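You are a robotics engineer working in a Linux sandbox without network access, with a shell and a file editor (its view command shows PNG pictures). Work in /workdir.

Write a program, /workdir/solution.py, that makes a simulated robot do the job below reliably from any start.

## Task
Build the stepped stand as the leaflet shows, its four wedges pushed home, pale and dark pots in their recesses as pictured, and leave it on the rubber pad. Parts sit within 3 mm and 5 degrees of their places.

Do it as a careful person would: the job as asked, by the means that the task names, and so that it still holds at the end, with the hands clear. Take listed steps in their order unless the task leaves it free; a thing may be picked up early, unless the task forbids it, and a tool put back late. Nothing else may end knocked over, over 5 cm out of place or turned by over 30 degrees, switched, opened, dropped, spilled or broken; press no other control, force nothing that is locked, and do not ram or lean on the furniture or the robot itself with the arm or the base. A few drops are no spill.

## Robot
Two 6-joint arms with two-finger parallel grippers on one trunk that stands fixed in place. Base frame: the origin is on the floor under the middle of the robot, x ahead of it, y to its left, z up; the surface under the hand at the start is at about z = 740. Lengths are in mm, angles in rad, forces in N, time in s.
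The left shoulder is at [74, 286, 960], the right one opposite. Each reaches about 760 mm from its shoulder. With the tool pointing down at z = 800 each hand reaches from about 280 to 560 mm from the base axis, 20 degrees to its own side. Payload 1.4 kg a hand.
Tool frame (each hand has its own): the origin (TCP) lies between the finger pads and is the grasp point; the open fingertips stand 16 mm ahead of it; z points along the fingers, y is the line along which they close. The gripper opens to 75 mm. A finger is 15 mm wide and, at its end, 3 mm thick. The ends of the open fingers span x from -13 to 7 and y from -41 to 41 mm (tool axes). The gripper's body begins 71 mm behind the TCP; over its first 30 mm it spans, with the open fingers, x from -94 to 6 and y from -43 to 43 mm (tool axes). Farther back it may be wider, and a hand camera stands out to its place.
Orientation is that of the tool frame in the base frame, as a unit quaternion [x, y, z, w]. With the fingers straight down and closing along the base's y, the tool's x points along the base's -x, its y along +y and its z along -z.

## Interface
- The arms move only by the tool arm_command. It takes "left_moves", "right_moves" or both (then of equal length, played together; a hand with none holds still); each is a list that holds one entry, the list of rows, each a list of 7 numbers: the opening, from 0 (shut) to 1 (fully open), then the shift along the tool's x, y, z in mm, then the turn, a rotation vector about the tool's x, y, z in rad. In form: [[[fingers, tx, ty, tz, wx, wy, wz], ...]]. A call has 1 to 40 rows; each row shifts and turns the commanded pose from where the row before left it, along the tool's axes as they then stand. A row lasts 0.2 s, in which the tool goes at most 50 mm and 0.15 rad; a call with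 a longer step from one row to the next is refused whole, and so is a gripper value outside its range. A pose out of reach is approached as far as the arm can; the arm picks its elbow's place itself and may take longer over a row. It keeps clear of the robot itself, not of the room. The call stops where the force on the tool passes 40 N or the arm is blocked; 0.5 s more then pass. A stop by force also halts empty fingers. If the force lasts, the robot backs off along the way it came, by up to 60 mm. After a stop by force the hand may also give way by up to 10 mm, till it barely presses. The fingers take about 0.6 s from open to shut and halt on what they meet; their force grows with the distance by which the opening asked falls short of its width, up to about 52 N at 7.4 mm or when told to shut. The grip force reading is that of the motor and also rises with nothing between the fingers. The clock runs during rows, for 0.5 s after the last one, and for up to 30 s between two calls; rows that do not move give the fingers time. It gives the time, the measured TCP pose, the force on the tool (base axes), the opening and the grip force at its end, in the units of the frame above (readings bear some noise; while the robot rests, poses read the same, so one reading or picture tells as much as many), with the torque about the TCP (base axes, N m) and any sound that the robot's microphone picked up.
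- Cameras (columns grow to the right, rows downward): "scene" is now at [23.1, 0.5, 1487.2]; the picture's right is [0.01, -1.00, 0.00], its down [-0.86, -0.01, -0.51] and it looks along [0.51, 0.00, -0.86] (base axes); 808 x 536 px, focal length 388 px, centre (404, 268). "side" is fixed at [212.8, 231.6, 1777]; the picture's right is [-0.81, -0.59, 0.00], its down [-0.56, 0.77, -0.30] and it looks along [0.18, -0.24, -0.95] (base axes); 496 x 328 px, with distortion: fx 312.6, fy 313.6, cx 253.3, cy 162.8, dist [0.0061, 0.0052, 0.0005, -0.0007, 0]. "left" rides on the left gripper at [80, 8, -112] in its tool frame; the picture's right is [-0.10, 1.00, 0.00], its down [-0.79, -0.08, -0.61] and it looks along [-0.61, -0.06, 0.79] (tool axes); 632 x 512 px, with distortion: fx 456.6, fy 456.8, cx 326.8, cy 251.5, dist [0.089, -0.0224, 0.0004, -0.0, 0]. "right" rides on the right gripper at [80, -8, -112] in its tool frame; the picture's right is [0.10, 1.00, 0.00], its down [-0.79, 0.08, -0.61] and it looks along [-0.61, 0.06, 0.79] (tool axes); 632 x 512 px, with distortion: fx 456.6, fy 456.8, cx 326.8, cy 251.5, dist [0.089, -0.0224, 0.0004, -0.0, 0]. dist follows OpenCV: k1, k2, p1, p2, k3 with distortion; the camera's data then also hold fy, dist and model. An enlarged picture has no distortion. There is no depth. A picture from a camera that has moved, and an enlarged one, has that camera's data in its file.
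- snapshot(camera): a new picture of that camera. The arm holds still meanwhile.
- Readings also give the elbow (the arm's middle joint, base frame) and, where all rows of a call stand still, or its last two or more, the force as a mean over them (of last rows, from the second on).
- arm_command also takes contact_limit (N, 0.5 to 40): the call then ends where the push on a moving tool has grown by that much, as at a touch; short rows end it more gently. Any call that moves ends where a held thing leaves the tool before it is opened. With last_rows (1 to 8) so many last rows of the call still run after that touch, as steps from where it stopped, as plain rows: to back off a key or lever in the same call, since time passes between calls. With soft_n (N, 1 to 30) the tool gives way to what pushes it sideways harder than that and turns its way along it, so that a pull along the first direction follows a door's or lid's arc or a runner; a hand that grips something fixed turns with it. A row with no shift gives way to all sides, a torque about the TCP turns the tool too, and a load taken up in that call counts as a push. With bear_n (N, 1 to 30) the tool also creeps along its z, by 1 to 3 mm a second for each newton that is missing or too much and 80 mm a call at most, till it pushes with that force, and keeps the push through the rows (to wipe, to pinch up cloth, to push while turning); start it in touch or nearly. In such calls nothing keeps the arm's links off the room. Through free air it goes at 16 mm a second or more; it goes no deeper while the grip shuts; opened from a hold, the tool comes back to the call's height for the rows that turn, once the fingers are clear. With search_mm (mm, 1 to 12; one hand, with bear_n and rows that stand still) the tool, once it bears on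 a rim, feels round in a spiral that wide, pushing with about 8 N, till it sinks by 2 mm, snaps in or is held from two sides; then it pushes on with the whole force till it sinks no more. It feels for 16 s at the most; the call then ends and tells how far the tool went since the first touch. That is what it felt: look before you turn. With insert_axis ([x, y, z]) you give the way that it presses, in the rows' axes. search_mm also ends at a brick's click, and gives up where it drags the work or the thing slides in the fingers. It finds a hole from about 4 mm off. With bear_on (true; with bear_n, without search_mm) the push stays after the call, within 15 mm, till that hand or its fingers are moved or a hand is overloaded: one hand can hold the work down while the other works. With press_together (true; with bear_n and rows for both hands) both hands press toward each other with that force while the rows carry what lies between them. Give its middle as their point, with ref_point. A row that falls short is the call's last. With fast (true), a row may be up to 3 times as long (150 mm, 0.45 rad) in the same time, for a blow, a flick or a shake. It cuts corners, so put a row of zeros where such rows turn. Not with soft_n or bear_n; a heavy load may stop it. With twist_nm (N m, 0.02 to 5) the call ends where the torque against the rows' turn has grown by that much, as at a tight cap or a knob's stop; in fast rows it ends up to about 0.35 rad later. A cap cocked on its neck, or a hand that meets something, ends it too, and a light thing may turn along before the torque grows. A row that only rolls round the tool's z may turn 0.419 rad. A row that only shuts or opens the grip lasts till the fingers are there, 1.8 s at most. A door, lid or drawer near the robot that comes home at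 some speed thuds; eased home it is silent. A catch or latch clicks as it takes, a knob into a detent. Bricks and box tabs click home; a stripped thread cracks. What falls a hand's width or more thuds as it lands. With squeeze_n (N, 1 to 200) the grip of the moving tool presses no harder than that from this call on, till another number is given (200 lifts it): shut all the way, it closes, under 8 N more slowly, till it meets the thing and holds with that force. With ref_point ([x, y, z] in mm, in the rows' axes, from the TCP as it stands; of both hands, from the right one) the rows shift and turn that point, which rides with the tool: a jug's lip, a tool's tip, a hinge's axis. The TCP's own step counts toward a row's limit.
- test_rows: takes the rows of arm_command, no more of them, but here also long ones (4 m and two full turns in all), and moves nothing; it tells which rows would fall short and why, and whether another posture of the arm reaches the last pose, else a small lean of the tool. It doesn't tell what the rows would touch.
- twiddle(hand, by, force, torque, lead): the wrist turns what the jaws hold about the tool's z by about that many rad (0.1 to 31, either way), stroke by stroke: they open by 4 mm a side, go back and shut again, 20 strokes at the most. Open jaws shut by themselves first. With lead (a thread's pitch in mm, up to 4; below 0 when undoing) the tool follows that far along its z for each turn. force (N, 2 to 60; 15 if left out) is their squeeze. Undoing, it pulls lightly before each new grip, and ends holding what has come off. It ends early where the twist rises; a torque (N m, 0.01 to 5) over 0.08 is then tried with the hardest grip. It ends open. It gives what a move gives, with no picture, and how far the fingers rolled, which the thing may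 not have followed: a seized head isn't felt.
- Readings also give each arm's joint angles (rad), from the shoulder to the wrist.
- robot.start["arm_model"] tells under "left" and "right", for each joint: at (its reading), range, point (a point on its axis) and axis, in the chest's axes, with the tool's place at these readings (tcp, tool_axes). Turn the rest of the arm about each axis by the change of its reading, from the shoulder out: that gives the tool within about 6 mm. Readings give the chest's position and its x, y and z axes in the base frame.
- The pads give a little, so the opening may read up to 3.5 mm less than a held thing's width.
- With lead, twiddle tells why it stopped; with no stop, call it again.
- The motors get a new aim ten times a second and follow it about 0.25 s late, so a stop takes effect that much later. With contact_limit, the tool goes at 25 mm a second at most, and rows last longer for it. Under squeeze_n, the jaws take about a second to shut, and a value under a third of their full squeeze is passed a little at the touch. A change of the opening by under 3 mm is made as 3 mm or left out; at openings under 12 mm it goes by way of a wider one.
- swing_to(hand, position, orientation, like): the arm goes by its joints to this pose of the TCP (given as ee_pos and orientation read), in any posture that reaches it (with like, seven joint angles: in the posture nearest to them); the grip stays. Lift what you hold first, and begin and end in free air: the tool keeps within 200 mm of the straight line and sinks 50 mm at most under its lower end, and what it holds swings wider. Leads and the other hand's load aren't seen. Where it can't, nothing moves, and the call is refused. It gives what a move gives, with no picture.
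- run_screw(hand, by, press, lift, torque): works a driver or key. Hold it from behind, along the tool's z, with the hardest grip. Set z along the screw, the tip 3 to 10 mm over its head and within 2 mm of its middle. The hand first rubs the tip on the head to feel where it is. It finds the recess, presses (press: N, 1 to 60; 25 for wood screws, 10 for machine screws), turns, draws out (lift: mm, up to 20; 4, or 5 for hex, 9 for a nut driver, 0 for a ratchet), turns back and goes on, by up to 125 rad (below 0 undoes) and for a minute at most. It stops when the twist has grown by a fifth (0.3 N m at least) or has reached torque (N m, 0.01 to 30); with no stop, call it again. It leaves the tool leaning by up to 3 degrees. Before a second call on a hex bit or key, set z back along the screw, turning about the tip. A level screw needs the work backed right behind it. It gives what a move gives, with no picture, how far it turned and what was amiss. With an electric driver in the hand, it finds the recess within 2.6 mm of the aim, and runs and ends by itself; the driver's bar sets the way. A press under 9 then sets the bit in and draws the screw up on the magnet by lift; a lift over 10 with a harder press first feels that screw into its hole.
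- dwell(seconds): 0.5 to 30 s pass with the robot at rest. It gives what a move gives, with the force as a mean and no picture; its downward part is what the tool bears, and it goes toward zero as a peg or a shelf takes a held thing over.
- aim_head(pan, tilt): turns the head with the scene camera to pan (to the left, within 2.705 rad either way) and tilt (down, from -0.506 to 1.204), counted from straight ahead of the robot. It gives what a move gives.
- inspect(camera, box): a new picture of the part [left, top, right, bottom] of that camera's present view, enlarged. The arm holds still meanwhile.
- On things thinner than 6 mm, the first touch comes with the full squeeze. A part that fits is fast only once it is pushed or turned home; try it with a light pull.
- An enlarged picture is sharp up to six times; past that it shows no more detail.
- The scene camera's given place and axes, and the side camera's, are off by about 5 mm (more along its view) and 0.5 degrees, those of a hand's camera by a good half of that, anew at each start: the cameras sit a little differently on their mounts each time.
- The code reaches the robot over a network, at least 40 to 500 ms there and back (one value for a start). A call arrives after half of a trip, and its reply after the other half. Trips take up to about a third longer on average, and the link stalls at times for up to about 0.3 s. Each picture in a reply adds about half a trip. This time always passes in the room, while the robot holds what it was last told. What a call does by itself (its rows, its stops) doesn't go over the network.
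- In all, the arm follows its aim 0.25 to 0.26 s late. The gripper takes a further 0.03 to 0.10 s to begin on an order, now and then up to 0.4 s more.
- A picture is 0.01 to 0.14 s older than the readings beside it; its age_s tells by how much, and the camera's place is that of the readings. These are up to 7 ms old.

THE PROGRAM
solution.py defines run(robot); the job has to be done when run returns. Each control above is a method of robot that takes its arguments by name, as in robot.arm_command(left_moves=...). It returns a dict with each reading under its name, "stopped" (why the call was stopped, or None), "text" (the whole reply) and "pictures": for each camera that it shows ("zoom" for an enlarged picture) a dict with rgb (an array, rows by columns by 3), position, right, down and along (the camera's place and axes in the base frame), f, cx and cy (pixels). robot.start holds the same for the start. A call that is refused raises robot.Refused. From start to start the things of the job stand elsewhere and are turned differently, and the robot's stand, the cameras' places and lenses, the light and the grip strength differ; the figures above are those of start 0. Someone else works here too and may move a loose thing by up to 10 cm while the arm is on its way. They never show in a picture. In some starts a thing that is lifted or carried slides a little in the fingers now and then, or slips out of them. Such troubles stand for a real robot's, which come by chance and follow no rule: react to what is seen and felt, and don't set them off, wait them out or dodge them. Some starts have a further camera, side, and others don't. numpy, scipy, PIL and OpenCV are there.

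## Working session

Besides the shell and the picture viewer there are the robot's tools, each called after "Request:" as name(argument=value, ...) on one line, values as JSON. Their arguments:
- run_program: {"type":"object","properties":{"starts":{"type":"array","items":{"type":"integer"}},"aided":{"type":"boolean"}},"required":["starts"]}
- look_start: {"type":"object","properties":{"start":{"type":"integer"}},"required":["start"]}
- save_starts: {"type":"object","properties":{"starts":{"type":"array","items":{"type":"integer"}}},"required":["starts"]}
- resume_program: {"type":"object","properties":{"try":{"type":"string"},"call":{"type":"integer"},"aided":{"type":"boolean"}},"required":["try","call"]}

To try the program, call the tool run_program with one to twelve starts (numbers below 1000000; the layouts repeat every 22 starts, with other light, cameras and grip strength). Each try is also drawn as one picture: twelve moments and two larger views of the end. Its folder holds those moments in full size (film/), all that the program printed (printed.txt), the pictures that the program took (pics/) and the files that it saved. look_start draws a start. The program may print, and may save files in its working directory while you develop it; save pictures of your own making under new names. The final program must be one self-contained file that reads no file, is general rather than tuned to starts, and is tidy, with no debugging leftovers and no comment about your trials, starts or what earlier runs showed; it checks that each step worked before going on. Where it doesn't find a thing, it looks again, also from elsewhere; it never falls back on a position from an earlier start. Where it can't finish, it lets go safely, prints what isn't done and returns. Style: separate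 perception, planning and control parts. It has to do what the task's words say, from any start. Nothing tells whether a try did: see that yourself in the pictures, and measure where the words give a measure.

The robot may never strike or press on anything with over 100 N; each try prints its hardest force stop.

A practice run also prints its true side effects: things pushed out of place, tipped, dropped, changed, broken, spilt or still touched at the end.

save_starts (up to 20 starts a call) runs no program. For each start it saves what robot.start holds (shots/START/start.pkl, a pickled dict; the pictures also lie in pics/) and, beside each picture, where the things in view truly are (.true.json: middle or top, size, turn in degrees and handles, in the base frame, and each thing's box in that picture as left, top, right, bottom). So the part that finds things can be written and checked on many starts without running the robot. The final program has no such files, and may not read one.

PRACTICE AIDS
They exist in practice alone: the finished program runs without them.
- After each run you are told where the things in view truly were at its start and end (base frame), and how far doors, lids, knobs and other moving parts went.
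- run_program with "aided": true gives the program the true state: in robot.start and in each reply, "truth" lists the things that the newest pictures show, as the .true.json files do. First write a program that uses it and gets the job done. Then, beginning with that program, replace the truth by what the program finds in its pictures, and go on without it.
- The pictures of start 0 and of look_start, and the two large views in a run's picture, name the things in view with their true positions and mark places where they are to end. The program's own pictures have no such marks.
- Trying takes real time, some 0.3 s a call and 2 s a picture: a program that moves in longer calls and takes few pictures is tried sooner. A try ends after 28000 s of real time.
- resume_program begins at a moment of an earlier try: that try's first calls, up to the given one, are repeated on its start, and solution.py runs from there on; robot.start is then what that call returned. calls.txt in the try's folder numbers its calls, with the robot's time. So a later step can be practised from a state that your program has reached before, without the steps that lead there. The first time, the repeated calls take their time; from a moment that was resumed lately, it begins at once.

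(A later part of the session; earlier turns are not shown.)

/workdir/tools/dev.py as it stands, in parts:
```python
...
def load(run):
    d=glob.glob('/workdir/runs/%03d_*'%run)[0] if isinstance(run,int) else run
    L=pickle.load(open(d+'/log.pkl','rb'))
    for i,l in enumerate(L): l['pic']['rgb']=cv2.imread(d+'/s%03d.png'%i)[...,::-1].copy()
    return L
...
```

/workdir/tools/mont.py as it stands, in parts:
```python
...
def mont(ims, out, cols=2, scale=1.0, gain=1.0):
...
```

```bash
cd /workdir && cat src/i_hands.py; cat exp/state.py exp/debug.py tools/build.sh tools/resume.sh tools/dev.py tools/fake.py
```

```text
# ---------------------------------------------------------------- control: taking, carrying and letting go

PINCH = np.array([-1.0, 0.0, 11.0])
HOVER = 45.0


class Grasp:
    """A pose of the tool in a part's frame: the fingertips pinch over a point and reach down to its level."""

    def __init__(self, point, front, width, lean, tip=0.0, merit=0.0, spare=14.0):
        T = hand_pose((0, 0, 0), front, lean, tip)
        self.width, self.opening, self.merit = width, min(width + spare, Arm.STROKE), merit
        self.axis, self.point = np.cross(Z, unit(front)), np.asarray(point, float)
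        lowest = min(apply(T @ local, shape.solids[0])[:, 2].min() for shape, local in finger_poses(self.opening))
        self.T = shifted(T, self.point - (*apply(T, PINCH)[:2], lowest))


class Hands:
    """Moves of the arms that are planned round the room and checked by the cameras."""

    def __init__(self, rig, world, eyes):
        self.rig, self.world, self.eyes = rig, world, eyes

    def planner(self, arm, ignore=(), opening=None):
        return Planner(arm, self.world, [a for a in self.rig.arms if a is not arm], ignore, opening)

    def travel(self, arm, T, ignore=()):
        route = self.planner(arm, ignore).route(T)
        arm.lead = 0.5 * arm.lead
        arm.glide(route, 0.8 if arm.held else 1.0)

    def rest_pose(self, arm):
        if arm.sign > 0:
            return hand_pose((300, 400, 1000), X, 15)
        return hand_pose((290, self.world.pad.T[1, 3] - 350, 1015), X, 15)

    def park(self, arm):
        if np.linalg.norm(gap(arm.tool.T, self.rest_pose(arm))[0]) > 30:
            self.travel(arm, self.rest_pose(arm))

    def choose(self, arm, part, grasps, later=(), ignore=()):
        """The best grasp that can be taken where the part is and kept at its later poses, or None."""
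        now, then = self.planner(arm, ignore), self.planner(arm, [part, *ignore])
        best, top = None, -np.inf
        for grasp in sorted(grasps, key=lambda g: -g.merit):
            now.opening = then.opening = grasp.opening
            tests = [(now, shifted(part.T @ grasp.T, Z * up)) for up in (4, HOVER)] + [(then, T @ grasp.T) for T in later]
            slack = min(arm.slack(T) for _, T in tests)
            score = grasp.merit + 60 * min(slack, 0.25)
            if slack < 0.06 or score + 15 <= top:
                continue
            room = 5.0
            for planner, T in tests:
                room = planner.clearance(T, room) if room > 0.5 else room
            if room > 0.5 and score + 3 * room > top:
                best, top = grasp, score + 3 * room
        return best

    def take(self, arm, part, grasp, doubt=ON_TABLE):
        """Closes the fingers on a part, after finding it again from close by."""
        arm.order = grasp.opening
        self.travel(arm, shifted(part.T @ grasp.T, Z * HOVER))
        part.doubt = doubt
        if not self.eyes.look(arm, [part]):
            raise Missing(part)
        arm.move(shifted(part.T @ grasp.T, Z * 16), 1.5)
        part.doubt = part.doubt + 0.1 * doubt
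        if not self.eyes.look(arm, [part]):
            raise Missing(part)
        arm.move(shifted(part.T @ grasp.T, Z * 2.5), 1.5)
        arm.move(part.T @ grasp.T, 0.9, PINCH)
        arm.set_fingers(0)
        if not grasp.width - 4.5 < arm.opening < grasp.width + 3:
            arm.set_fingers(grasp.opening)
            arm.glide([shifted(arm.tool.T, Z * HOVER)], 0.5)
            raise Missing(part)
        arm.held, arm.grip_width, arm.grasp = part, arm.opening, grasp
        part.attach(arm.tool)
        across = part.local[:3, :3] @ grasp.axis
        part.local = turned(part.local, np.cross(across, Y * np.sign(across[1])), PINCH)
        part.local = shifted(part.local, -Y * apply(part.local, grasp.point)[1])
        part.doubt = spread(0.4, 0.6)

    def lift(self, arm, height):
        arm.bear()
        arm.glide([shifted(arm.tool.T, Z * height)], 0.4)
        self.measure(arm)

    def loosen(self, arm, amount=1.0):
        """Allows for the held part having slid or turned between the fingers."""
        part = arm.held
        lever = np.block([[np.eye(3), skew(apply(inv(part.local), PINCH))], [np.zeros((3, 3)), np.eye(3)]])
        lever = lever @ block_diag(*[part.local[:3, :3].T] * 2)
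        part.doubt = part.doubt + amount ** 2 * lever @ spread((2, 0.3, 2), (0.7, 2.5, 0.7)) @ lever.T

    def measure(self, arm, others=(), scene=None, amount=1.0):
        """Finds the held part in the hand, and other bodies with it."""
        for wider in (amount, 3.0):
            self.loosen(arm, wider)
            if self.eyes.look(arm, [arm.held, *others], scene=scene):
                return
        raise Trouble("the %s can't be made out in the hand" % arm.held.name)

    def tool_for(self, arm, T):
        """The pose of the tool that gives the held part this pose."""
        return T @ inv(arm.held.local)

    def bring(self, arm, T, point=(0, 0, 0), within=0.8):
        """Takes the held part straight to a pose, most exactly at a point of it."""
        arm.move(self.tool_for(arm, T), within, apply(arm.held.local, point))

    def feel_in(self, arm, mouth, way, across, point=(0, 0, 0), need=3.5):
        """Pecks at an opening with the held part, a little to either side each time that it lands on the rim."""
        stroke = ((-3, 0), (-3, 0), (-1.5, 0), (0, 0), (1.5, 0), (3, 0), (4, 1), (5, 2), (5.5, 0), (6, -2), (7, -1), (7, 0))
        drift = np.zeros(3)
        for offset in (0, 1.3, -1.3, 0, 2.6, -2.6):
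            arm.play([self.tool_for(arm, shifted(mouth, depth * way + (offset + side) * across - drift))
                      for depth, side in stroke])
            reached = arm.held.at(point) - apply(mouth, point)
            self.note("peck", offset, reached, arm.force)
            if reached @ way > need:
                return True
            drift += 0.4 * (reached - way * (reached @ way) - offset * across)
        self.bring(arm, shifted(mouth, -6 * way), point, 2.5)
        return False

    def note(self, *values):
        pass

    def let_go(self, arm, parent=None, way=Z * HOVER):
        part = arm.held
        arm.relax()
        part.attach(parent)
        arm.held = None
        arm.set_fingers(arm.grasp.opening)
        arm.glide([shifted(arm.tool.T, way)], 0.5)


class Missing(Trouble):
    """A part is not where it was last seen."""

    def __init__(self, part):
        super().__init__("the %s is not where it was" % part.name)
        self.part = part


import pickle
def _known(): return {id(v): k for k, v in globals().items() if isinstance(v, Shape) or (isinstance(v, type) and v.__module__ == Job.__module__)} | {id(f): "FINGERS[%d]" % i for i, f in enumerate(FINGERS)}
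def save_state(job, path):
    names = _known() | {id(job.rig.robot): "robot"}
    class P(pickle.Pickler):
        def persistent_id(self, o): return names.get(id(o))
    with open(path, "wb") as f: P(f).dump(job)
def load_state(path, robot=None):
    class U(pickle.Unpickler):
        def persistent_load(self, n): return robot if n == "robot" else eval(n)
    with open(path, "rb") as f: return U(f).load()


# ======== development harness ========
import time, traceback, pickle
np.set_printoptions(precision=1, suppress=True, linewidth=200)
_log = open("log.txt", "w"); _n = dict(call=0, fit=0, t=0.0)
def LOG(*a):
    _log.write("[%d %.0fs] " % (_n["call"], _n["t"]) + " ".join(("%.2f" % v if isinstance(v, float) else str(v)) for v in a) + "\n"); _log.flush()
def P6(T): return "%s %s" % (T[:3, 3], np.degrees(rotvec(T)))
Job.note = Hands.note = lambda self, *a: LOG("NOTE", *a)
_moves, _aims = [], {}
_goal = {}
_play = Arm.play
def play(self, poses, **k):
    _goal[self.side] = poses[-1]
    return _play(self, poses, **k)
Arm.play = play
_send = Arm._send
def send(self, aims, **k):
    _aims[self.side] = [self.kin.inverse(T) for T in aims]
    return _send(self, aims, **k)
Arm._send = send
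_call = Rig.call
def call(self, name, **kw):
    r = _call(self, name, **kw); _n["call"] += 1; _n["t"] = r["t"]
    extra = [l for l in r["text"].split("\n") if l and not l.startswith(("t:", "left_", "right_", "chest", "head", "left joints", "right joints"))]
    if name == "arm_command":
        for a in self.arms:
            if a.side + "_moves" in kw:
                _moves.append(dict(side=a.side, q=a.q, held=a.held and a.held.name, aims=_aims.get(a.side), n=_n["call"], F=a.force, goal=a.side in _goal and a.posture(_goal[a.side]), lead=a.lead, sense=a.sense, miss=a.side in _goal and gap(a.tool.T, _goal[a.side])[0]))
                LOG(" ", a.side[0], len(kw[a.side + "_moves"][0]), "at", a.tool.T[:3, 3], "miss", (gap(a.tool.T, _goal[a.side])[0] if a.side in _goal else ""), "F", a.force, "o", a.opening, *extra)
    else: LOG(name, *extra)
    return r
Rig.call = call
_pic = Rig.picture
def picture(self, *a, **k):
    _n["call"] += 1
    return _pic(self, *a, **k)
Rig.picture = picture
def _draw(fit, view):
    im = np.clip(255 * (view.rgb[..., ::-1] / 255.) ** (1 / 1.3), 0, 255).astype(np.uint8).copy(); k = 0
    for t in fit.traces:
        v = fit.votes[k:k + len(t)]; k += len(t)
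        if t.view is not view: continue
        for p, s in zip(view.project(t.body.at(t.local))[0], v):
            c = (0, 255, 0) if s > 0.5 else (0, 255, 255) if s > 0.2 else (0, 0, 255)
            cv2.circle(im, tuple(int(x) for x in np.rint(p * 16)), 14, c, -1, cv2.LINE_AA, 4)
    return im
_solve = Fit.solve
def solve(self):
    t0 = time.process_time(); _solve(self); _n["fit"] += 1
    LOG("  fit %d %.1fs" % (_n["fit"], time.process_time() - t0), " ".join("%d/%.2f" % self.support(view=v) for v in self.views[:3]), "|",
        "; ".join("%s %d/%.2f d%s %s" % (b.name, *self.support(b), d[:3], np.degrees(d[3:])) for b, d in list(zip(self.free, self.state.reshape(-1, 6)))[:4]))
    if len(self.views) <= 3 and self.traces:
        for i, v in enumerate(self.views): cv2.imwrite("f%03d_%d.jpg" % (_n["fit"], i), _draw(self, v), [cv2.IMWRITE_JPEG_QUALITY, 88])
    return self
Fit.solve = solve
_SAVE = ('first_board', 'stretcher', 'second_board', 'wedges', 'wedge', 'shelf', 'sign', 'pot', 'finish')
def _trace(cls, name):
    f = getattr(cls, name)
    def g(self, *a, **k):
        t0 = time.process_time()
        LOG(">", name, *[getattr(v, "name", getattr(v, "side", "")) for v in a])
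        if cls is Job and name in _SAVE and not any(x.held for x in self.rig.arms if x.side == "left"):
            save_state(self, "state_%d.pkl" % _n["call"]); LOG("STATE", name, _n["call"])
        r = f(self, *a, **k)
        if name == "choose": LOG("  chose", r and (r.point, "lean %.0f" % np.degrees(np.arccos(-r.T[2, 2])), "merit %.1f" % r.merit), "%.1fs" % (time.process_time() - t0))
        if name == "route": LOG("  route", [np.round(T[:3, 3]).tolist() for T in r], "%.1fs" % (time.process_time() - t0))
        return r
    setattr(cls, name, g)
for _c, _names in ((Job, [n for n, f in vars(Job).items() if callable(f) and not isinstance(f, staticmethod) and n not in ("note", "__init__")]), (Hands, ("choose", "take", "let_go")), (Planner, ("route",))):
    for _m in _names: _trace(_c, _m)
_Job_init = Job.__init__
def _init(self, robot):
    _Job_init(self, robot); _n["job"] = self
Job.__init__ = _init
_run = run
def run(robot):
    try: _run(robot)
    except BaseException:
        LOG('\n'.join(l for l in traceback.format_exc().split('\n') if l.strip(' ~^') and ' in g' not in l and 'f(self, *a' not in l)); print(traceback.format_exc().strip().split('\n')[-1][-200:])
    for b in _n["job"].world.things(): LOG("END", b.name, P6(b.T))
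    save_state(_n["job"], "state_%d.pkl" % _n["call"])
    pickle.dump(_moves, open("moves.pkl", "wb"))
    LOG("cpu %.0f" % time.process_time())
#!/bin/sh
# build.sh [dev [extra files]] : solution.py from src (with the development harness if "dev")
cd /workdir
if [ "$1" = dev ]; then shift; cat src/*.py exp/state.py exp/debug.py "$@" > solution.py; else cat src/*.py > solution.py; fi
python3 -m py_compile solution.py && rm -rf __pycache__
#!/bin/sh
# resume.sh RUNDIR CALL 'python statements using job' [extra]: solution.py that goes on from a saved state
cd /workdir
cat > /tmp/resume.py <<F

def _run(robot):
    job = _n["job"] = load_state("/workdir/runs/$1/state_$2.pkl", robot); _n["call"] = $2
    for arm in job.rig.arms: arm.take_in(robot.start)
    $3
F
tools/build.sh dev $4 /tmp/resume.py
import glob, pickle, time, json, sys
for _f in sorted(glob.glob('/workdir/src/*.py')): exec(compile(open(_f).read(), _f, 'exec'))
from mont import mont
np.set_printoptions(precision=2, suppress=True, linewidth=200)
def camT(p):
    R=np.array([p['right'],p['down'],p['along']]).T
    u,_,vt=np.linalg.svd(R); return pose(p['position'],u@vt)
def load(run):
    d=glob.glob('/workdir/runs/%03d_*'%run)[0] if isinstance(run,int) else run
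    L=pickle.load(open(d+'/log.pkl','rb'))
    for i,l in enumerate(L): l['pic']['rgb']=cv2.imread(d+'/s%03d.png'%i)[...,::-1].copy()
    return L
def draw(fit, view, scale=1.0, gain=1.3):
    im=np.clip(255*(view.rgb[...,::-1]/255.)**(1/gain),0,255).astype(np.uint8)
    im=cv2.resize(im,None,fx=scale,fy=scale,interpolation=cv2.INTER_CUBIC); k=0
    for t in fit.traces:
        v=fit.votes[k:k+len(t)]; k+=len(t)
        if t.view is not view: continue
        for p,s in zip(view.project(t.body.at(t.local))[0],v):
            c=(0,255,0) if s>0.5 else (0,255,255) if s>0.2 else (0,0,255)
            cv2.circle(im,tuple(np.rint(((p+.5)*scale-.5)*16).astype(int)),16,c,-1,cv2.LINE_AA,4)
    return im
def show(b):
    T=b.T; return '%s %s %s'%(b.name,np.round(T[:3,3],2),np.round(np.degrees(rotvec(T)),2))
exec(open('/workdir/exp/state.py').read())
def P6(T): return '%s %s' % (T[:3, 3], np.degrees(rotvec(T)))
from scene import *
LAY=pickle.load(open('/workdir/tools/layouts.pkl','rb'))
class FakeRobot:
    def __init__(s,st): s.start=pickle.load(open('/workdir/shots/%d/start.pkl'%st,'rb'))
def put(arm,T):
    arm.q=arm.posture(T); arm.read=arm.kin.forward(arm.q); arm.calibration.follow(arm.q,arm.read); arm.refresh()
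def fake(st):
    job=Job(FakeRobot(st)); w=job.world; L=LAY[st]; p=L['p']; S=truth_scene(st)
    w.set_pad(pose((*p,744)))
    w.parts+=[Body('board',BOARD,b.T) for b in S['board']]+[Body('shelf',SHELF,T) for _,T in L['sh']]+[Body('stretcher',STRETCHER,T) for _,T in L['sr']]+[Body('pot',POT,T) for _,T in L['po']]
    w.parts+=[Body('wedge',WEDGE,b.T) for b in S['wedge']]+[Body('sign',SIGN,pose((p[0]+175,p[1],745)))]
    w.fixtures+=[Body('rack',RACK,pose((p[0]-16,p[1]-205,740))),Body('wh',WEDGE_HOLDER,pose((p[0]+155,p[1]-310,740))),Body('sh',SIGN_HOLDER,pose((p[0]+175,p[1],740))),Body('leaflet',LEAFLET,pose((p[0]+255,p[1]+30,740)))]
    for a in job.rig.arms: put(a,job.hands.rest_pose(a))
    return job
def frame(job,off):
    w=job.world; S=w.pad.T@pose((*off,0))
    for b,s in zip(w.of(BOARD),(-1,1)): b.T=S@pose(Y*s*BOARD_Y)
    for b,x in zip(w.of(STRETCHER),MORTISE_X): b.T=S@pose((x,0,27))
    return S
```

```bash
cd /workdir && cat src/j_job.py
```

```text
# ---------------------------------------------------------------- the job

def board_grasps():
    return [Grasp((x, 0, 88), X, 12, lean, merit=-0.15 * abs(lean - 30) - 0.2 * abs(x - 28), spare=18)
            for x in (18, 28, 38) for lean in range(15, 60, 5)]


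def stretcher_grasps():
    return [Grasp((0, y, -4.5), -Y, 32, lean, tip, merit=-0.15 * abs(lean - 30) - 0.1 * abs(y) - 1.5 * abs(tip))
            for y in (0, 15, 30) for lean in range(15, 50, 5) for tip in (0, 3, 6, 9)]


def wedge_grasps():
    return [Grasp((-1, 0, 30), X, 7, lean, merit=-0.1 * abs(lean - 30), spare=12) for lean in range(10, 60, 2)]


class Job:
    def __init__(self, robot):
        self.rig, self.world = Rig(robot), World()
        self.eyes = Eyes(self.rig, self.world)
        self.hands = Hands(self.rig, self.world, self.eyes)
        self.left, self.right = self.rig.arms

    def survey(self):
        eyes, world = self.eyes, self.world
        for arm, y in ((self.left, 400), (self.right, -360)):
            arm.glide([hand_pose((*arm.tool.T[:2, 3], 1025), X, 10), hand_pose((300, y, 1015), X, 15)])
        eyes.face((380, -50))
        pads = eyes.search([eyes.wide], (150, -350), (650, 250), "pad", PAD, pose(Z * PAD_Z), range(-20, 21), least=0.4)
        if not pads:
            raise Trouble("the pad is not to be seen")
        world.set_pad(pads[0].T)
        for arm in self.rig.arms:
            pictures = []
            arm.glide([hand_pose((400, 330 if arm.sign > 0 else world.pad.T[1, 3] - 300, 1050), X, 62)])
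            for opening in (75, 41, 14):
                arm.set_fingers(opening)
                pictures.append((self.rig.picture(arm.side), arm.opening))
            eyes.calibrate_hand(arm, pictures)
            arm.glide([self.hands.rest_pose(arm)])
        centre = world.pad.T[:2, 3]
        eyes.face(centre)
        low, high = centre + (-170, -450), centre + (340, 450)
        views = [eyes.wide] + eyes.tiles(low, high)
        eyes.calibrate_head(views)
        near, half = range(-12, 13, 2), range(-90, 90, 2)
        for name, shape, z, turns, count in (("board", BOARD, 745, near, 2), ("shelf", SHELF, TABLE_Z, half, 3),
                                             ("stretcher", STRETCHER, TABLE_Z + 6, half, 2), ("sign", SIGN, 745, near, 1),
                                             ("pot", POT, TABLE_Z, range(-45, 45, 5), 6)):
            world.parts += eyes.search(views, low, high, name, shape, pose(Z * z), turns, count)
        eyes.calibrate_head(views)
        world.fixtures += eyes.search(views, centre + (150, -300), centre + (400, 300), "leaflet", LEAFLET,
                                      pose(Z * TABLE_Z), range(-20, 21), least=0.3)
        first, second = sorted(world.of(BOARD), key=lambda b: -b.T[1, 3])
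        self.boards = first, second
        rack = Body("rack", RACK, shifted(between(first.T, second.T, 0.5), -5 * Z), doubt=ON_TABLE)
        holder = Body("sign holder", SIGN_HOLDER, shifted(world.of(SIGN)[0].T, -5 * Z), doubt=ON_TABLE)
        world.fixtures += [rack, holder]
        eyes.fit(views, [rack, holder], [rack, holder]).keep()
        self.stand = Body("stand", None, world.pad.T @ pose((-10, -14, 0)))

    def warm_up(self):
        """Lets each hand see the table from a few sides, which tells its arm's errors."""
        pad = self.world.pad
        for arm, looks in ((self.left, (((-20, 220, 130), X, 10), ((20, 200, 110), -Y, 25))),
                           (self.right, (((0, -130, 250), X, 15), ((0, -80, 200), X, 30)))):
            for point, front, lean in looks:
                self.hands.travel(arm, hand_pose(pad.at(point), front, lean))
                self.eyes.look(arm)
            if arm is self.left:
                self.hands.park(arm)

    def stand_board(self, arm, board, T):
        hands = self.hands
        hands.take(arm, board, hands.choose(arm, board, board_grasps(), [T]), spread((2, 1, 0.1), (2, 0.1, 0.5)))
        hands.lift(arm, 30)
        hands.travel(arm, hands.tool_for(arm, shifted(T, Z * 14)))
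        hands.measure(arm, scene=board.at(BOARD.corners))
        hands.bring(arm, shifted(T, Z * 3))
        arm.effort = None
        arm.glide([hands.tool_for(arm, shifted(T, -Z * 3))], 0.1)

    def first_board(self):
        self.stand_board(self.right, self.boards[0], self.stand.T @ pose(-Y * BOARD_Y))

    def stretcher(self, part, x):
        hands, arm, board = self.hands, self.left, self.boards[0]
        tip = -Y * TENON_END

        def place(depth, up=0.0, tilt=3.0):
            """The stretcher with its end so deep in the mortise, its far end drooping."""
            floor = np.array([x, 6, MORTISE_Z - 7])
            return board.T @ pose(floor + Z * up, rot(X * -math.radians(tilt))) @ pose((0, TENON_END - depth, 6))

        grasp = hands.choose(arm, part, stretcher_grasps(), [place(-20), place(44)])
        hands.take(arm, part, grasp)
        hands.lift(arm, 25)
        hands.travel(arm, hands.tool_for(arm, place(-20, 4)))
        for _ in range(3):
            for depth, amount in ((-5, 1.0), (-3, 0.2)):
                board.doubt = board.doubt + spread(0.7, 0.3)
                hands.measure(arm, [board], corners_of([board, part]), amount)
                hands.bring(arm, place(depth, 1.2), tip, 1.3)
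            if hands.feel_in(arm, place(0, 1.2), -board.T[:3, 1], Z, tip, 4.0):
                break
        else:
            raise Trouble("a stretcher does not go into its mortise")
        arm.glide([hands.tool_for(arm, place(47, 0.3))], 0.15)
        self.note("home", apply(inv(board.T), part.at(tip)), arm.force)
        arm.glide([hands.tool_for(arm, place(47, 0, 5.8))], 0.15)
        board.doubt = board.doubt + spread(0.7, 0.3)
        hands.measure(arm, [board], np.vstack([board.at(BOARD.corners), part.at(STRETCHER.corners)]))
        self.note("lowered", apply(inv(board.T), part.at(tip)), arm.force)
        hands.let_go(arm)

    def stretchers(self):
        for part, x in zip(sorted(self.world.of(STRETCHER), key=lambda b: b.T[0, 3]), MORTISE_X[::-1]):
            self.stretcher(part, x)

    def second_board(self):
        hands, left, right = self.hands, self.left, self.right
        first, second = self.boards
        stretchers = sorted(self.world.of(STRETCHER), key=lambda b: b.T[0, 3])
        upright = spread((1, 1, 0.2), (1.5, 0.1, 0.5))
        hands.let_go(right)
        hands.park(left)
        self.stand_board(right, second, self.stand.T @ pose(Y * (TENON_END + 15)))
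        hands.let_go(right)
        hands.take(right, first, hands.choose(right, first, board_grasps()), upright)
        hands.take(left, second, hands.choose(left, second, board_grasps(), [self.stand.T @ pose(Y * BOARD_Y)]), upright)
        for part in stretchers:
            part.doubt = spread(1, (1, 0.5, 1))
        self.eyes.check(stretchers)
        start = first.T
        for tilt in (4, 8):
            T = turned(start, start[:3, 0] * math.radians(tilt), apply(start, -6 * Y))
            right.glide([hands.tool_for(right, shifted(T, -4 * Z))], 0.15)
            for part in stretchers:
                part.doubt = spread((1, 2, 3), (2, 0.5, 0.7))
            hands.measure(right, stretchers, corners_of(stretchers))
            self.note("tilt", np.degrees(rotvec(first.T)), first.T[:3, 3], *[p.at(Y * TENON_END) for p in stretchers],
                      *[np.degrees(rotvec(inv(first.T) @ p.T)) for p in stretchers])

        def place(depth, up=0.0):
            a, b = (p.at(Y * TENON_END) for p in stretchers)
            along = unit(b - a)
            out = unit(np.cross(Z, along))
            R = np.array([along, out, np.cross(along, out)]).T
            return pose((a + b) / 2 + Z * up, R) @ pose((-np.mean(MORTISE_X), 6 - depth, -MORTISE_Z))

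        middle = (np.mean(MORTISE_X), 0, MORTISE_Z)
        left.bear()
        for _ in range(3):
            for depth, amount in ((-6, 1.0), (-3, 0.3)):
                for part in stretchers:
                    part.doubt = part.doubt + spread(amount, 0.3 * amount)
                hands.measure(left, stretchers, corners_of(stretchers + [second]), amount)
                hands.bring(left, place(depth), middle, 1.3)
            if hands.feel_in(left, place(0), -place(0)[:3, 1], Z, middle, 4.0):
                break
        else:
            raise Trouble("the second board does not go onto the tenons")
        left.glide([hands.tool_for(left, place(24))], 0.15)
        right.glide([hands.tool_for(right, shifted(start, -4 * Z))], 0.15)
        for beyond in (3, 7, 10):
            left.glide([hands.tool_for(left, start @ pose((0, 2 * BOARD_Y - beyond, 1.5)))], 0.15)
            self.note("home", P6(inv(first.T) @ second.T), left.force)
        middle = between(first.T, second.T, 0.5)
        hands.let_go(left)
        hands.let_go(right)
        hands.park(left)
        hands.park(right)
        self.frame = [first, second, *stretchers]
        self.stand.T = pose((*middle[:2, 3], PAD_Z), rot(Z * yaw_of(middle)))
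        places = [-Y * BOARD_Y, Y * BOARD_Y] + [(x, 0, MORTISE_Z - 1) for x in MORTISE_X]
        for part, place in zip(self.frame, places):
            part.parent, part.local = self.stand, pose(place)
        self.watch(2.0)
        self.watch(0.5)

    def slacken(self, amount=1.0):
        """Allows for the stand having been nudged, and for the play of its joints."""
        self.stand.doubt = amount ** 2 * spread((1, 1, 0.01), (0.01, 0.01, 0.5))
        for part in self.frame:
            part.doubt = amount ** 2 * spread((0.4, 0.5 * amount, 0.1), (0.4 * (part.shape is BOARD) + 0.02, 0.02 + (part.shape is STRETCHER), 0.3))
        return [self.stand, *self.frame]

    def watch(self, amount=1.0):
        free = self.slacken(amount)
        fit = self.eyes.fit([self.eyes.scene_view(corners_of(self.frame))], self.frame, free)
        fit.keep()
        for part in free:
            self.note(part.name, P6(part.local), fit.support(part))

    def wedges(self):
        eyes, world = self.eyes, self.world
        centre = world.pad.T[:2, 3]
        low, high = centre + (-170, -450), centre + (340, -120)
        views = eyes.tiles(low, high)
        world.parts += eyes.search(views, low, high, "pot", POT, pose(Z * TABLE_Z), range(-45, 45, 5), 6 - len(world.of(POT)))
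        holder, = eyes.search(views, low, high, "wedge holder", WEDGE_HOLDER, pose(Z * TABLE_Z), range(-12, 13, 2))
        world.fixtures.append(holder)
        wedges = [Body("wedge", WEDGE, holder.T @ pose((0, y, 5)), doubt=spread((1, 0.5, 0.05), 1)) for y in (51, 17, -17, -51)]
        world.parts += wedges
        eyes.check(wedges)
        self.loose = wedges
        for side, index in ((-1, 0), (1, 1), (1, 0)):
            self.wedge(side, index)

    def wedge(self, side, index):
        hands = self.hands
        board, stretcher = self.boards[side > 0], self.frame[2 + index]
        arm = self.left if side > 0 else self.right

        def place(depth, tilt=WEDGE_TAPER):
            face = side * apply(inv(stretcher.T), board.at((MORTISE_X[index], 6 * side, MORTISE_Z + 6)))[1]
            spare = 108.3 - face - 9 - max(depth, 0) * math.tan(math.radians(tilt + WEDGE_TAPER))
            R = rot(X * -side * math.radians(tilt)) @ np.array([-side * Y, side * X, Z]).T
            return stretcher.T @ pose((0, side * (face + 4.5 + max(spare, 0) / 2), 6 - depth), R)

        part = self.loose.pop(0)
        self.note("wedge", P6(part.T))
        grasp = hands.choose(arm, part, wedge_grasps(), [place(-10), place(20)], self.world.of(WEDGE_HOLDER) + [stretcher])
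        if grasp is None:
            self.stand_wedge(part)
            if arm is self.left:
                hands.park(self.right)
            grasp = hands.choose(arm, part, wedge_grasps(), [place(-10), place(20)], [stretcher])
        hands.take(arm, part, grasp, spread((1, 1, 0.1), 1.5))
        hands.lift(arm, 25)
        hands.travel(arm, hands.tool_for(arm, place(-14)))
        for depth, amount in ((-4, 1.0), (-3, 0.2)):
            hands.measure(arm, self.slacken(amount)[:1], amount=amount)
            hands.bring(arm, place(depth), within=1.0)
        self.note("before", apply(inv(place(0)), part.T[:3, 3]))
        entered = hands.feel_in(arm, place(0), -Z, stretcher.T[:3, 0])
        self.note("entered", entered, apply(inv(place(0)), part.T[:3, 3]), arm.force)
        for depth in (14, 22, 28):
            arm.glide([hands.tool_for(arm, place(depth))], 0.15)
            self.note("pushed", depth, P6(inv(stretcher.T) @ part.T), arm.force)
        for force in {(-1, 0): (4, 8, 12, 16, 22, 12, 4, 0), (1, 1): (), (1, 0): (4, 8, 4, 0)}[side, index]:
            arm.effort = -force * part.T[:3, 2], apply(part.local, (0, 0, 20))
            arm.play([hands.tool_for(arm, place(28))] * 4)
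            self.note("pressed", force, P6(inv(stretcher.T) @ part.T), arm.force)
            if force in (0, 12, 22):
                self.eyes.look(arm, [part, *self.slacken()[:1]])
        hands.let_go(arm, self.stand, Z * 25 + Y * side * 15)
        part.T = place(24)
        part.doubt = spread((1, 0.5, 4), (2, 4, 1))
        self.eyes.look(arm, [part])
        self.note("left", P6(inv(stretcher.T) @ part.T))
        if arm is self.left:
            hands.park(arm)

    def stand_wedge(self, part):
        hands, arm = self.hands, self.right
        T = self.stand.T @ pose((10, 0, 0))
        hands.take(arm, part, hands.choose(arm, part, wedge_grasps(), [shifted(T, Z * 3)], self.world.of(WEDGE_HOLDER)), spread((1, 1, 0.1), 1.5))
        hands.lift(arm, 25)
        hands.travel(arm, hands.tool_for(arm, shifted(T, Z * 14)))
        hands.measure(arm)
        hands.bring(arm, shifted(T, Z * 2))
        arm.glide([hands.tool_for(arm, shifted(T, -Z * 3))], 0.1)
        hands.let_go(arm)
        part.T = pose((*part.T[:2, 3], PAD_Z), rot(Z * yaw_of(part.T)))
        part.doubt = spread((1, 1, 0.1), (0.1, 0.1, 3))
        self.note("stood", self.eyes.look(arm, [part]), P6(inv(T) @ part.T))

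    def note(self, *values):
        pass

    def run(self):
        self.survey()
        self.warm_up()
        self.first_board()
        self.stretchers()
        self.second_board()
        self.wedges()


def run(robot):
    Job(robot).run()
```

```bash
cd /workdir && ls runs/ && ls runs/002_start7/pics runs/006_start7 | head -60 && cat tools/mont.py tools/crop.py
```

```text
002_start7
003_start7
004_start7
005_start7
006_start0
006_start1
006_start2
006_start4
006_start7
006_start8
007_start10
007_start11
007_start12
007_start3
007_start5
007_start6
007_start9
008_start7
009_start4
009_start7
010_start7
011_start13
011_start14
011_start15
011_start16
011_start17
011_start18
011_start19
012_start7
013_start6
014_start6
015_start6
016_start6
017_start6
018_start6
019_start6
020_start6
021_start6
022_start6
023_start6
runs/002_start7/pics:
000_left.json
000_left.png
000_right.json
000_right.png
000_scene.json
000_scene.png
000_side.json
000_side.png
001_zoom.json
001_zoom.png
002_zoom.json
002_zoom.png
003_zoom.json
003_zoom.png
004_zoom.json
004_zoom.png
005_zoom.json
005_zoom.png
006_zoom.json
006_zoom.png
007_zoom.json
007_zoom.png
008_zoom.json
008_zoom.png
009_zoom.json
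009_zoom.png

runs/006_start7:
calls.txt
film
film.png
log.pkl
pics
printed.txt
s000.png
s001.png
s002.png
s003.png
s004.png
s005.png
s006.png
s007.png
s008.png
s009.png
s010.png
s011.png
s012.png
s013.png
s014.png
s015.png
s016.png
s017.png
s018.png
s019.png
s020.png
s021.png
s022.png
s023.png
s024.png
import sys, cv2, numpy as np
def mont(ims, out, cols=2, scale=1.0, gain=1.0):
    ims=[cv2.imread(i) if isinstance(i,str) else i for i in ims]
    ims=[cv2.resize(i,None,fx=scale,fy=scale,interpolation=cv2.INTER_AREA if scale<1 else cv2.INTER_CUBIC) for i in ims]
    H=max(i.shape[0] for i in ims); W=max(i.shape[1] for i in ims)
    rows=(len(ims)+cols-1)//cols
    o=np.zeros((rows*H,cols*W,3),np.uint8)
    for k,i in enumerate(ims):
        o[k//cols*H:k//cols*H+i.shape[0],k%cols*W:k%cols*W+i.shape[1]]=i
    if gain!=1: o=np.clip(255*(o/255.)**(1/gain),0,255).astype(np.uint8)
    cv2.imwrite(out,o)
if __name__=="__main__":
    mont(sys.argv[5:],sys.argv[1],int(sys.argv[2]),float(sys.argv[3]),float(sys.argv[4]))
import sys,cv2,numpy as np
from mont import mont
# crop.py out cols x0 y0 x1 y1 scale gain files
o,c=sys.argv[1],int(sys.argv[2]); x0,y0,x1,y1=map(int,sys.argv[3:7])
mont([cv2.imread(f)[y0:y1,x0:x1] for f in sys.argv[9:]],o,c,float(sys.argv[7]),float(sys.argv[8]))
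```

```bash
cd /workdir && python3 tools/mont.py /tmp/m.png 3 0.5 1.2 runs/002_start7/pics/00[1-9]_zoom.png
```

```text
(no output)
```

View /tmp/m.png

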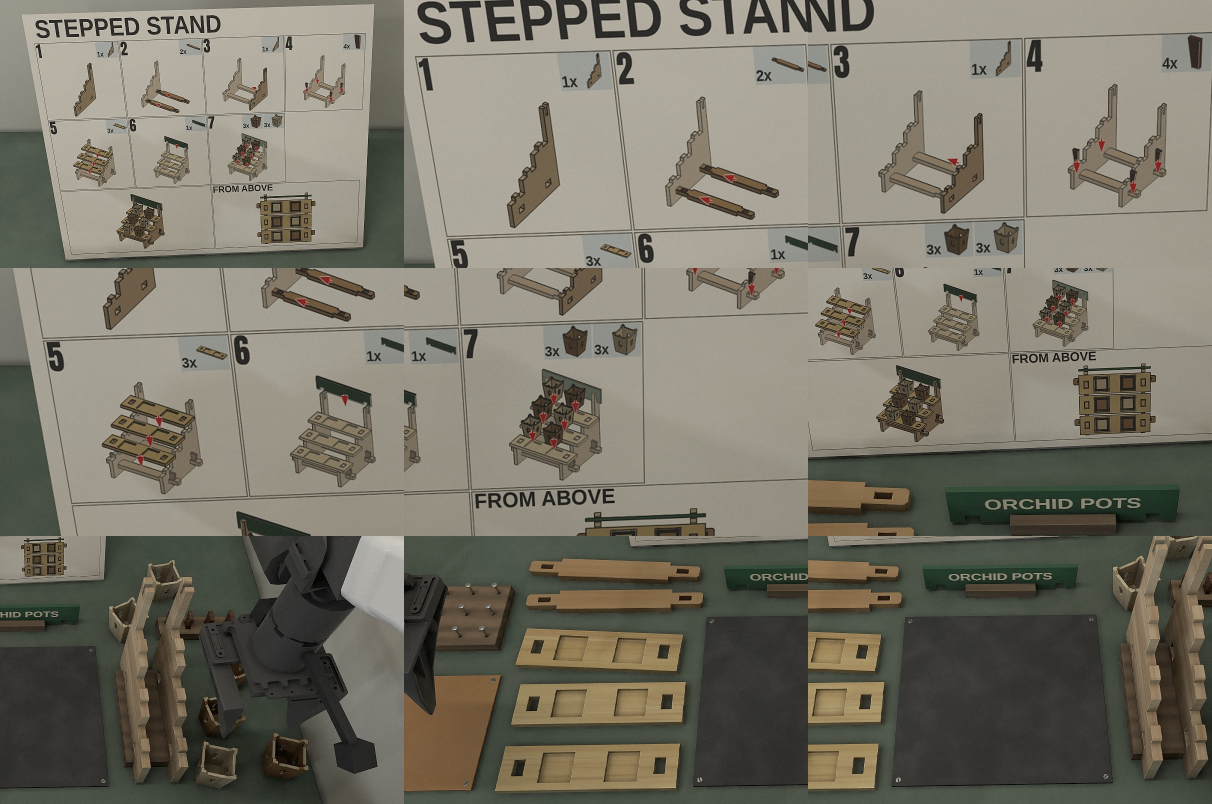

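```bash
cd /workdir && python3 - <<'E'
import cv2,numpy as np,sys
sys.path.insert(0,'tools')
from mont import mont
a=cv2.imread('runs/002_start7/pics/004_zoom.png'); b=cv2.imread('runs/002_start7/pics/003_zoom.png')
print(a.shape)
mont([a[290:450,290:450],a[290:450,640:800],b[270:430,600:760]],'/tmp/m.png',3,2.8,1.2)
E
python3 tools/mont.py /tmp/m2.png 6 0.25 1.2 runs/006_start7/s0[012]?.png
```

```text
(536, 808, 3)
```

View /tmp/m.png

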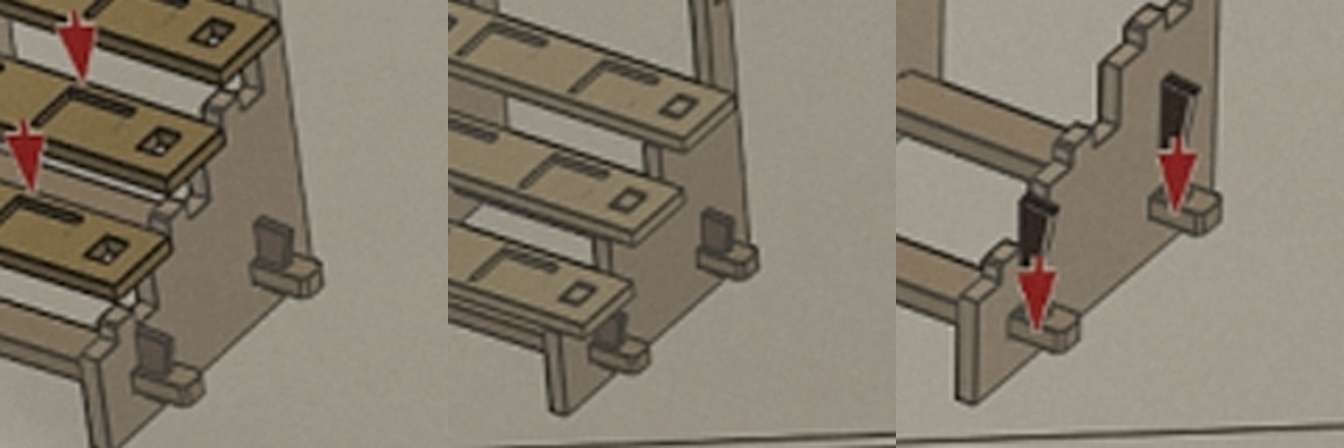

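View /tmp/m2.png

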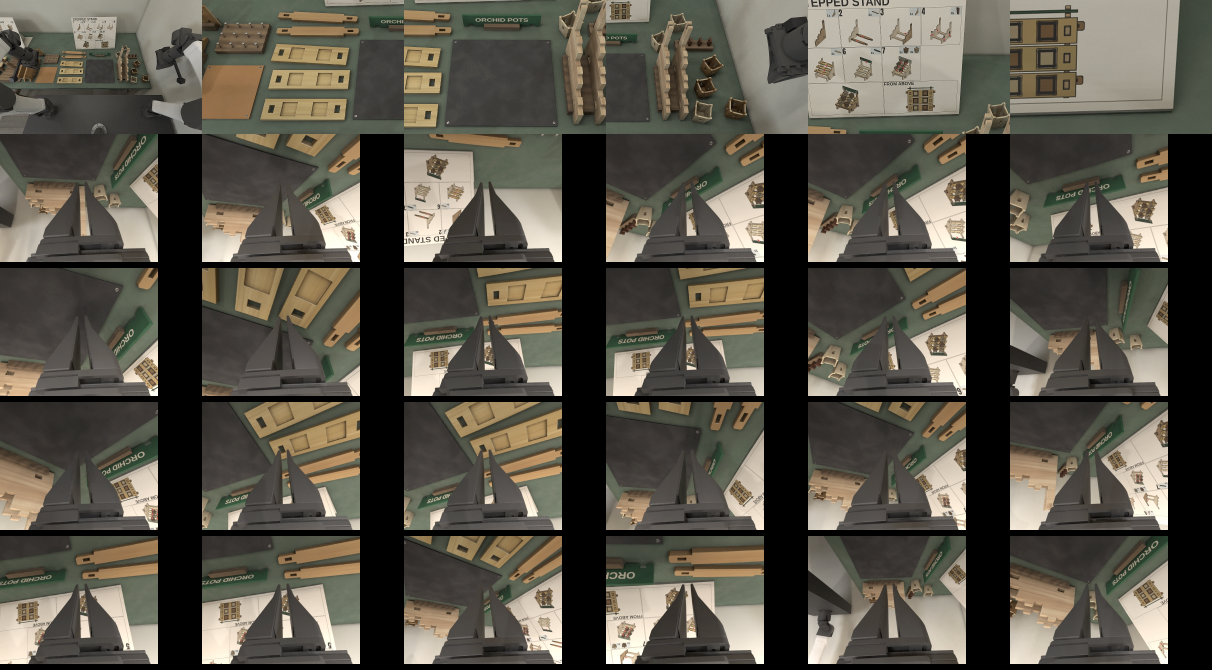

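```bash
cd /workdir && ls runs/023_start6 | grep -v '^f[0-9]' ; ls runs/023_start6/film; tail -c 2500 runs/023_start6/printed.txt; grep -E "NOTE|STATE|chose" runs/023_start6/log.txt | cut -c1-170 | head -70; python3 - <<'E'
import json,glob
d=json.load(open(sorted(glob.glob('/workdir/shots/6/pics/*scene*.true.json'))[0]))
print(type(d)); 
for t in (d if isinstance(d,list) else d.get('things',d)):
    if 'wedge' in json.dumps(t): print(t)
E
```

```text
calls.txt
film
film.png
log.txt
moves.pkl
pics
printed.txt
solution.py
state_196.pkl
state_199.pkl
state_238.pkl
state_295.pkl
state_324.pkl
00_175s.png
01_197s.png
02_227s.png
03_240s.png
04_266s.png
05_299s.png
06_333s.png
07_376s.png
08_419s.png
09_442s.png
10_491s.png
11_535s.png
<run_path>.Missing: the wedge is not where it was
[196 0s] STATE wedges 196
[199 0s] STATE wedge 199
[199 0s] NOTE wedge [ 522.7 -250.8  745. ] [-0.8 -0.  -0.1]
[199 0s]   chose (array([-1.,  0., 30.]), 'lean 36', 'merit -0.6') 0.1s
[215 333s] NOTE before [0.7 0.7 2.8]
[216 336s] NOTE peck 0 [-0.8  1.6 -2.1] [-1.9 -1.9  3.8]
[217 339s] NOTE peck 1.30 [-0.7 -1.7 -2.6] [-1.7 -1.9  4.4]
[218 342s] NOTE peck -1.30 [-2.8 -1.5 -3.5] [-2.1 -3.9  6.4]
[219 345s] NOTE peck 0 [-3.  -1.4 -3.9] [-3.1 -3.8  6.2]
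[219 345s] NOTE entered True [-1.9  3.  -3.7] [-3.1 -3.8  6.2]
[220 347s] NOTE pushed 14 [  -1.8 -101.8   -1.8] [ 6.9 -5.1 88.6] [-1.3 -4.4  8.4]
[221 349s] NOTE pushed 22 [ -1.4 -97.5  -6.8] [ 7.5 -5.7 88.9] [-3.9 -6.2 12.3]
[222 351s] NOTE pushed 28 [ -1.9 -95.3  -6.6] [ 8.3 -6.  88.8] [-3.3 -9.6 17.6]
[223 352s] NOTE pressed 4 [ -2.  -95.6  -7.3] [ 8.4 -5.9 88.6] [ -2.7 -10.7  23. ]
[224 354s] NOTE pressed 8 [ -2.3 -95.4  -7.5] [ 8.5 -6.  88.5] [-2.6 -9.2 24.2]
[225 355s] NOTE pressed 12 [ -4.3 -96.  -10.3] [ 8.7 -5.6 88.6] [ -1.5 -10.6  26.6]
[227 357s] NOTE pressed 16 [ -5.1 -95.9 -10.8] [ 8.9 -5.5 88.6] [ -3.2 -10.   28.7]
[228 359s] NOTE pressed 22 [ -8.7 -99.  -13.5] [ 8.8 -4.4 88.4] [-2.  -9.9 32.7]
[230 361s] NOTE pressed 12 [ -3.9 -96.6 -11.1] [ 8.3 -5.8 88.5] [-1.8 -8.8 24.5]
[232 362s] NOTE pressed 4 [ -1.9 -95.7  -9. ] [ 8.2 -6.2 88.8] [-3.3 -8.7 19. ]
[233 364s] NOTE pressed 0 [ -1.2 -94.9  -8.4] [ 8.5 -6.4 88.8] [-3.8 -6.8 14.7]
[238 368s] NOTE left [ -0.  -96.6 -17.7] [ 7.3 -7.3 92.3]
[238 368s] STATE wedge 238
[238 368s] NOTE wedge [ 522.7 -284.7  745. ] [-0.6  0.  -0.2]
[238 368s]   chose None 0.0s
[238 368s]   chose (array([-1.,  0., 30.]), 'lean 30', 'merit -0.0') 0.0s
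[256 402s] NOTE stood True [-0.3 -0.8  0. ] [-0.  -0.   0.9]
[257 407s]   chose (array([-1.,  0., 30.]), 'lean 54', 'merit -2.4') 0.0s
[277 442s] NOTE before [ 0.9 -0.3  2.9]
[278 445s] NOTE peck 0 [ 0.4 -1.5 -1.8] [-0.9 -0.1  1.2]
[279 448s] NOTE peck 1.30 [-0.8 -0.9 -2.3] [-1.2  0.9  1.4]
[280 451s] NOTE peck -1.30 [-1.9  0.7 -3. ] [-2.7  1.3  4.7]
[281 454s] NOTE peck 0 [-1.7  0.7 -2.7] [-2.6  2.1  2.6]
[282 457s] NOTE peck 2.60 [-0.9  0.6 -2.6] [-1.1  3.   3.6]
[283 460s] NOTE peck -2.60 [-1.6  1.8 -2.9] [-2.2  1.5  4.3]
[287 466s] NOTE entered False [-0.7 -0.8  4.8] [-0.8 -0.5 -2.2]
[288 468s] NOTE pushed 14 [ 0.9 95.3  8.1] [ -8.3  -7.5 -89.9] [-2.1  4.   4.9]
[289 470s] NOTE pushed 22 [ 3.2 93.5  7.6] [ -8.7  -8.9 -89.7] [-3.1  6.3  9.4]
[290 473s] NOTE pushed 28 [ 4.8 92.3  7.3] [ -9.4  -9.8 -90.1] [-3.1  6.6 10.5]
[294 477s] NOTE left [  0.  97. -18.] [ -6.1  -6.1 -89.8]
[295 483s] STATE wedge 295
[295 483s] NOTE wedge [ 522.8 -318.8  745. ] [-0.7  0.  -0.1]
[295 483s]   chose None 0.0s
[295 483s]   chose (array([-1.,  0., 30.]), 'lean 30', 'merit -0.0') 0.0s
[316 517s] NOTE stood True [ 2.7 -0.7  0. ] [-0.1  0.   1.8]
[317 523s]   chose (array([-1.,  0., 30.]), 'lean 58', 'merit -2.8') 0.1s
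<class 'dict'>
{'name': 'wedge', 'centre': [520.0, -259.0, 765.0], 'size': [20.0, 7.0, 40.0], 'yaw': 0.0, 'tilt': 0, 'foot_top_z': [745.0, 785.0], 'box': [502, 246, 507, 258]}
{'name': 'wedge', 'centre': [520.0, -293.0, 765.0], 'size': [20.0, 7.0, 40.0], 'yaw': 0.0, 'tilt': 0, 'foot_top_z': [745.0, 785.0], 'box': [516, 246, 522, 259]}
{'name': 'wedge', 'centre': [520.0, -327.0, 765.0], 'size': [20.0, 7.0, 40.0], 'yaw': 0.0, 'tilt': 0, 'foot_top_z': [745.0, 785.0], 'box': [529, 246, 537, 258]}
{'name': 'wedge', 'centre': [520.0, -361.0, 765.0], 'size': [20.0, 7.0, 40.0], 'yaw': 0.0, 'tilt': 0, 'foot_top_z': [745.0, 785.0]}
```

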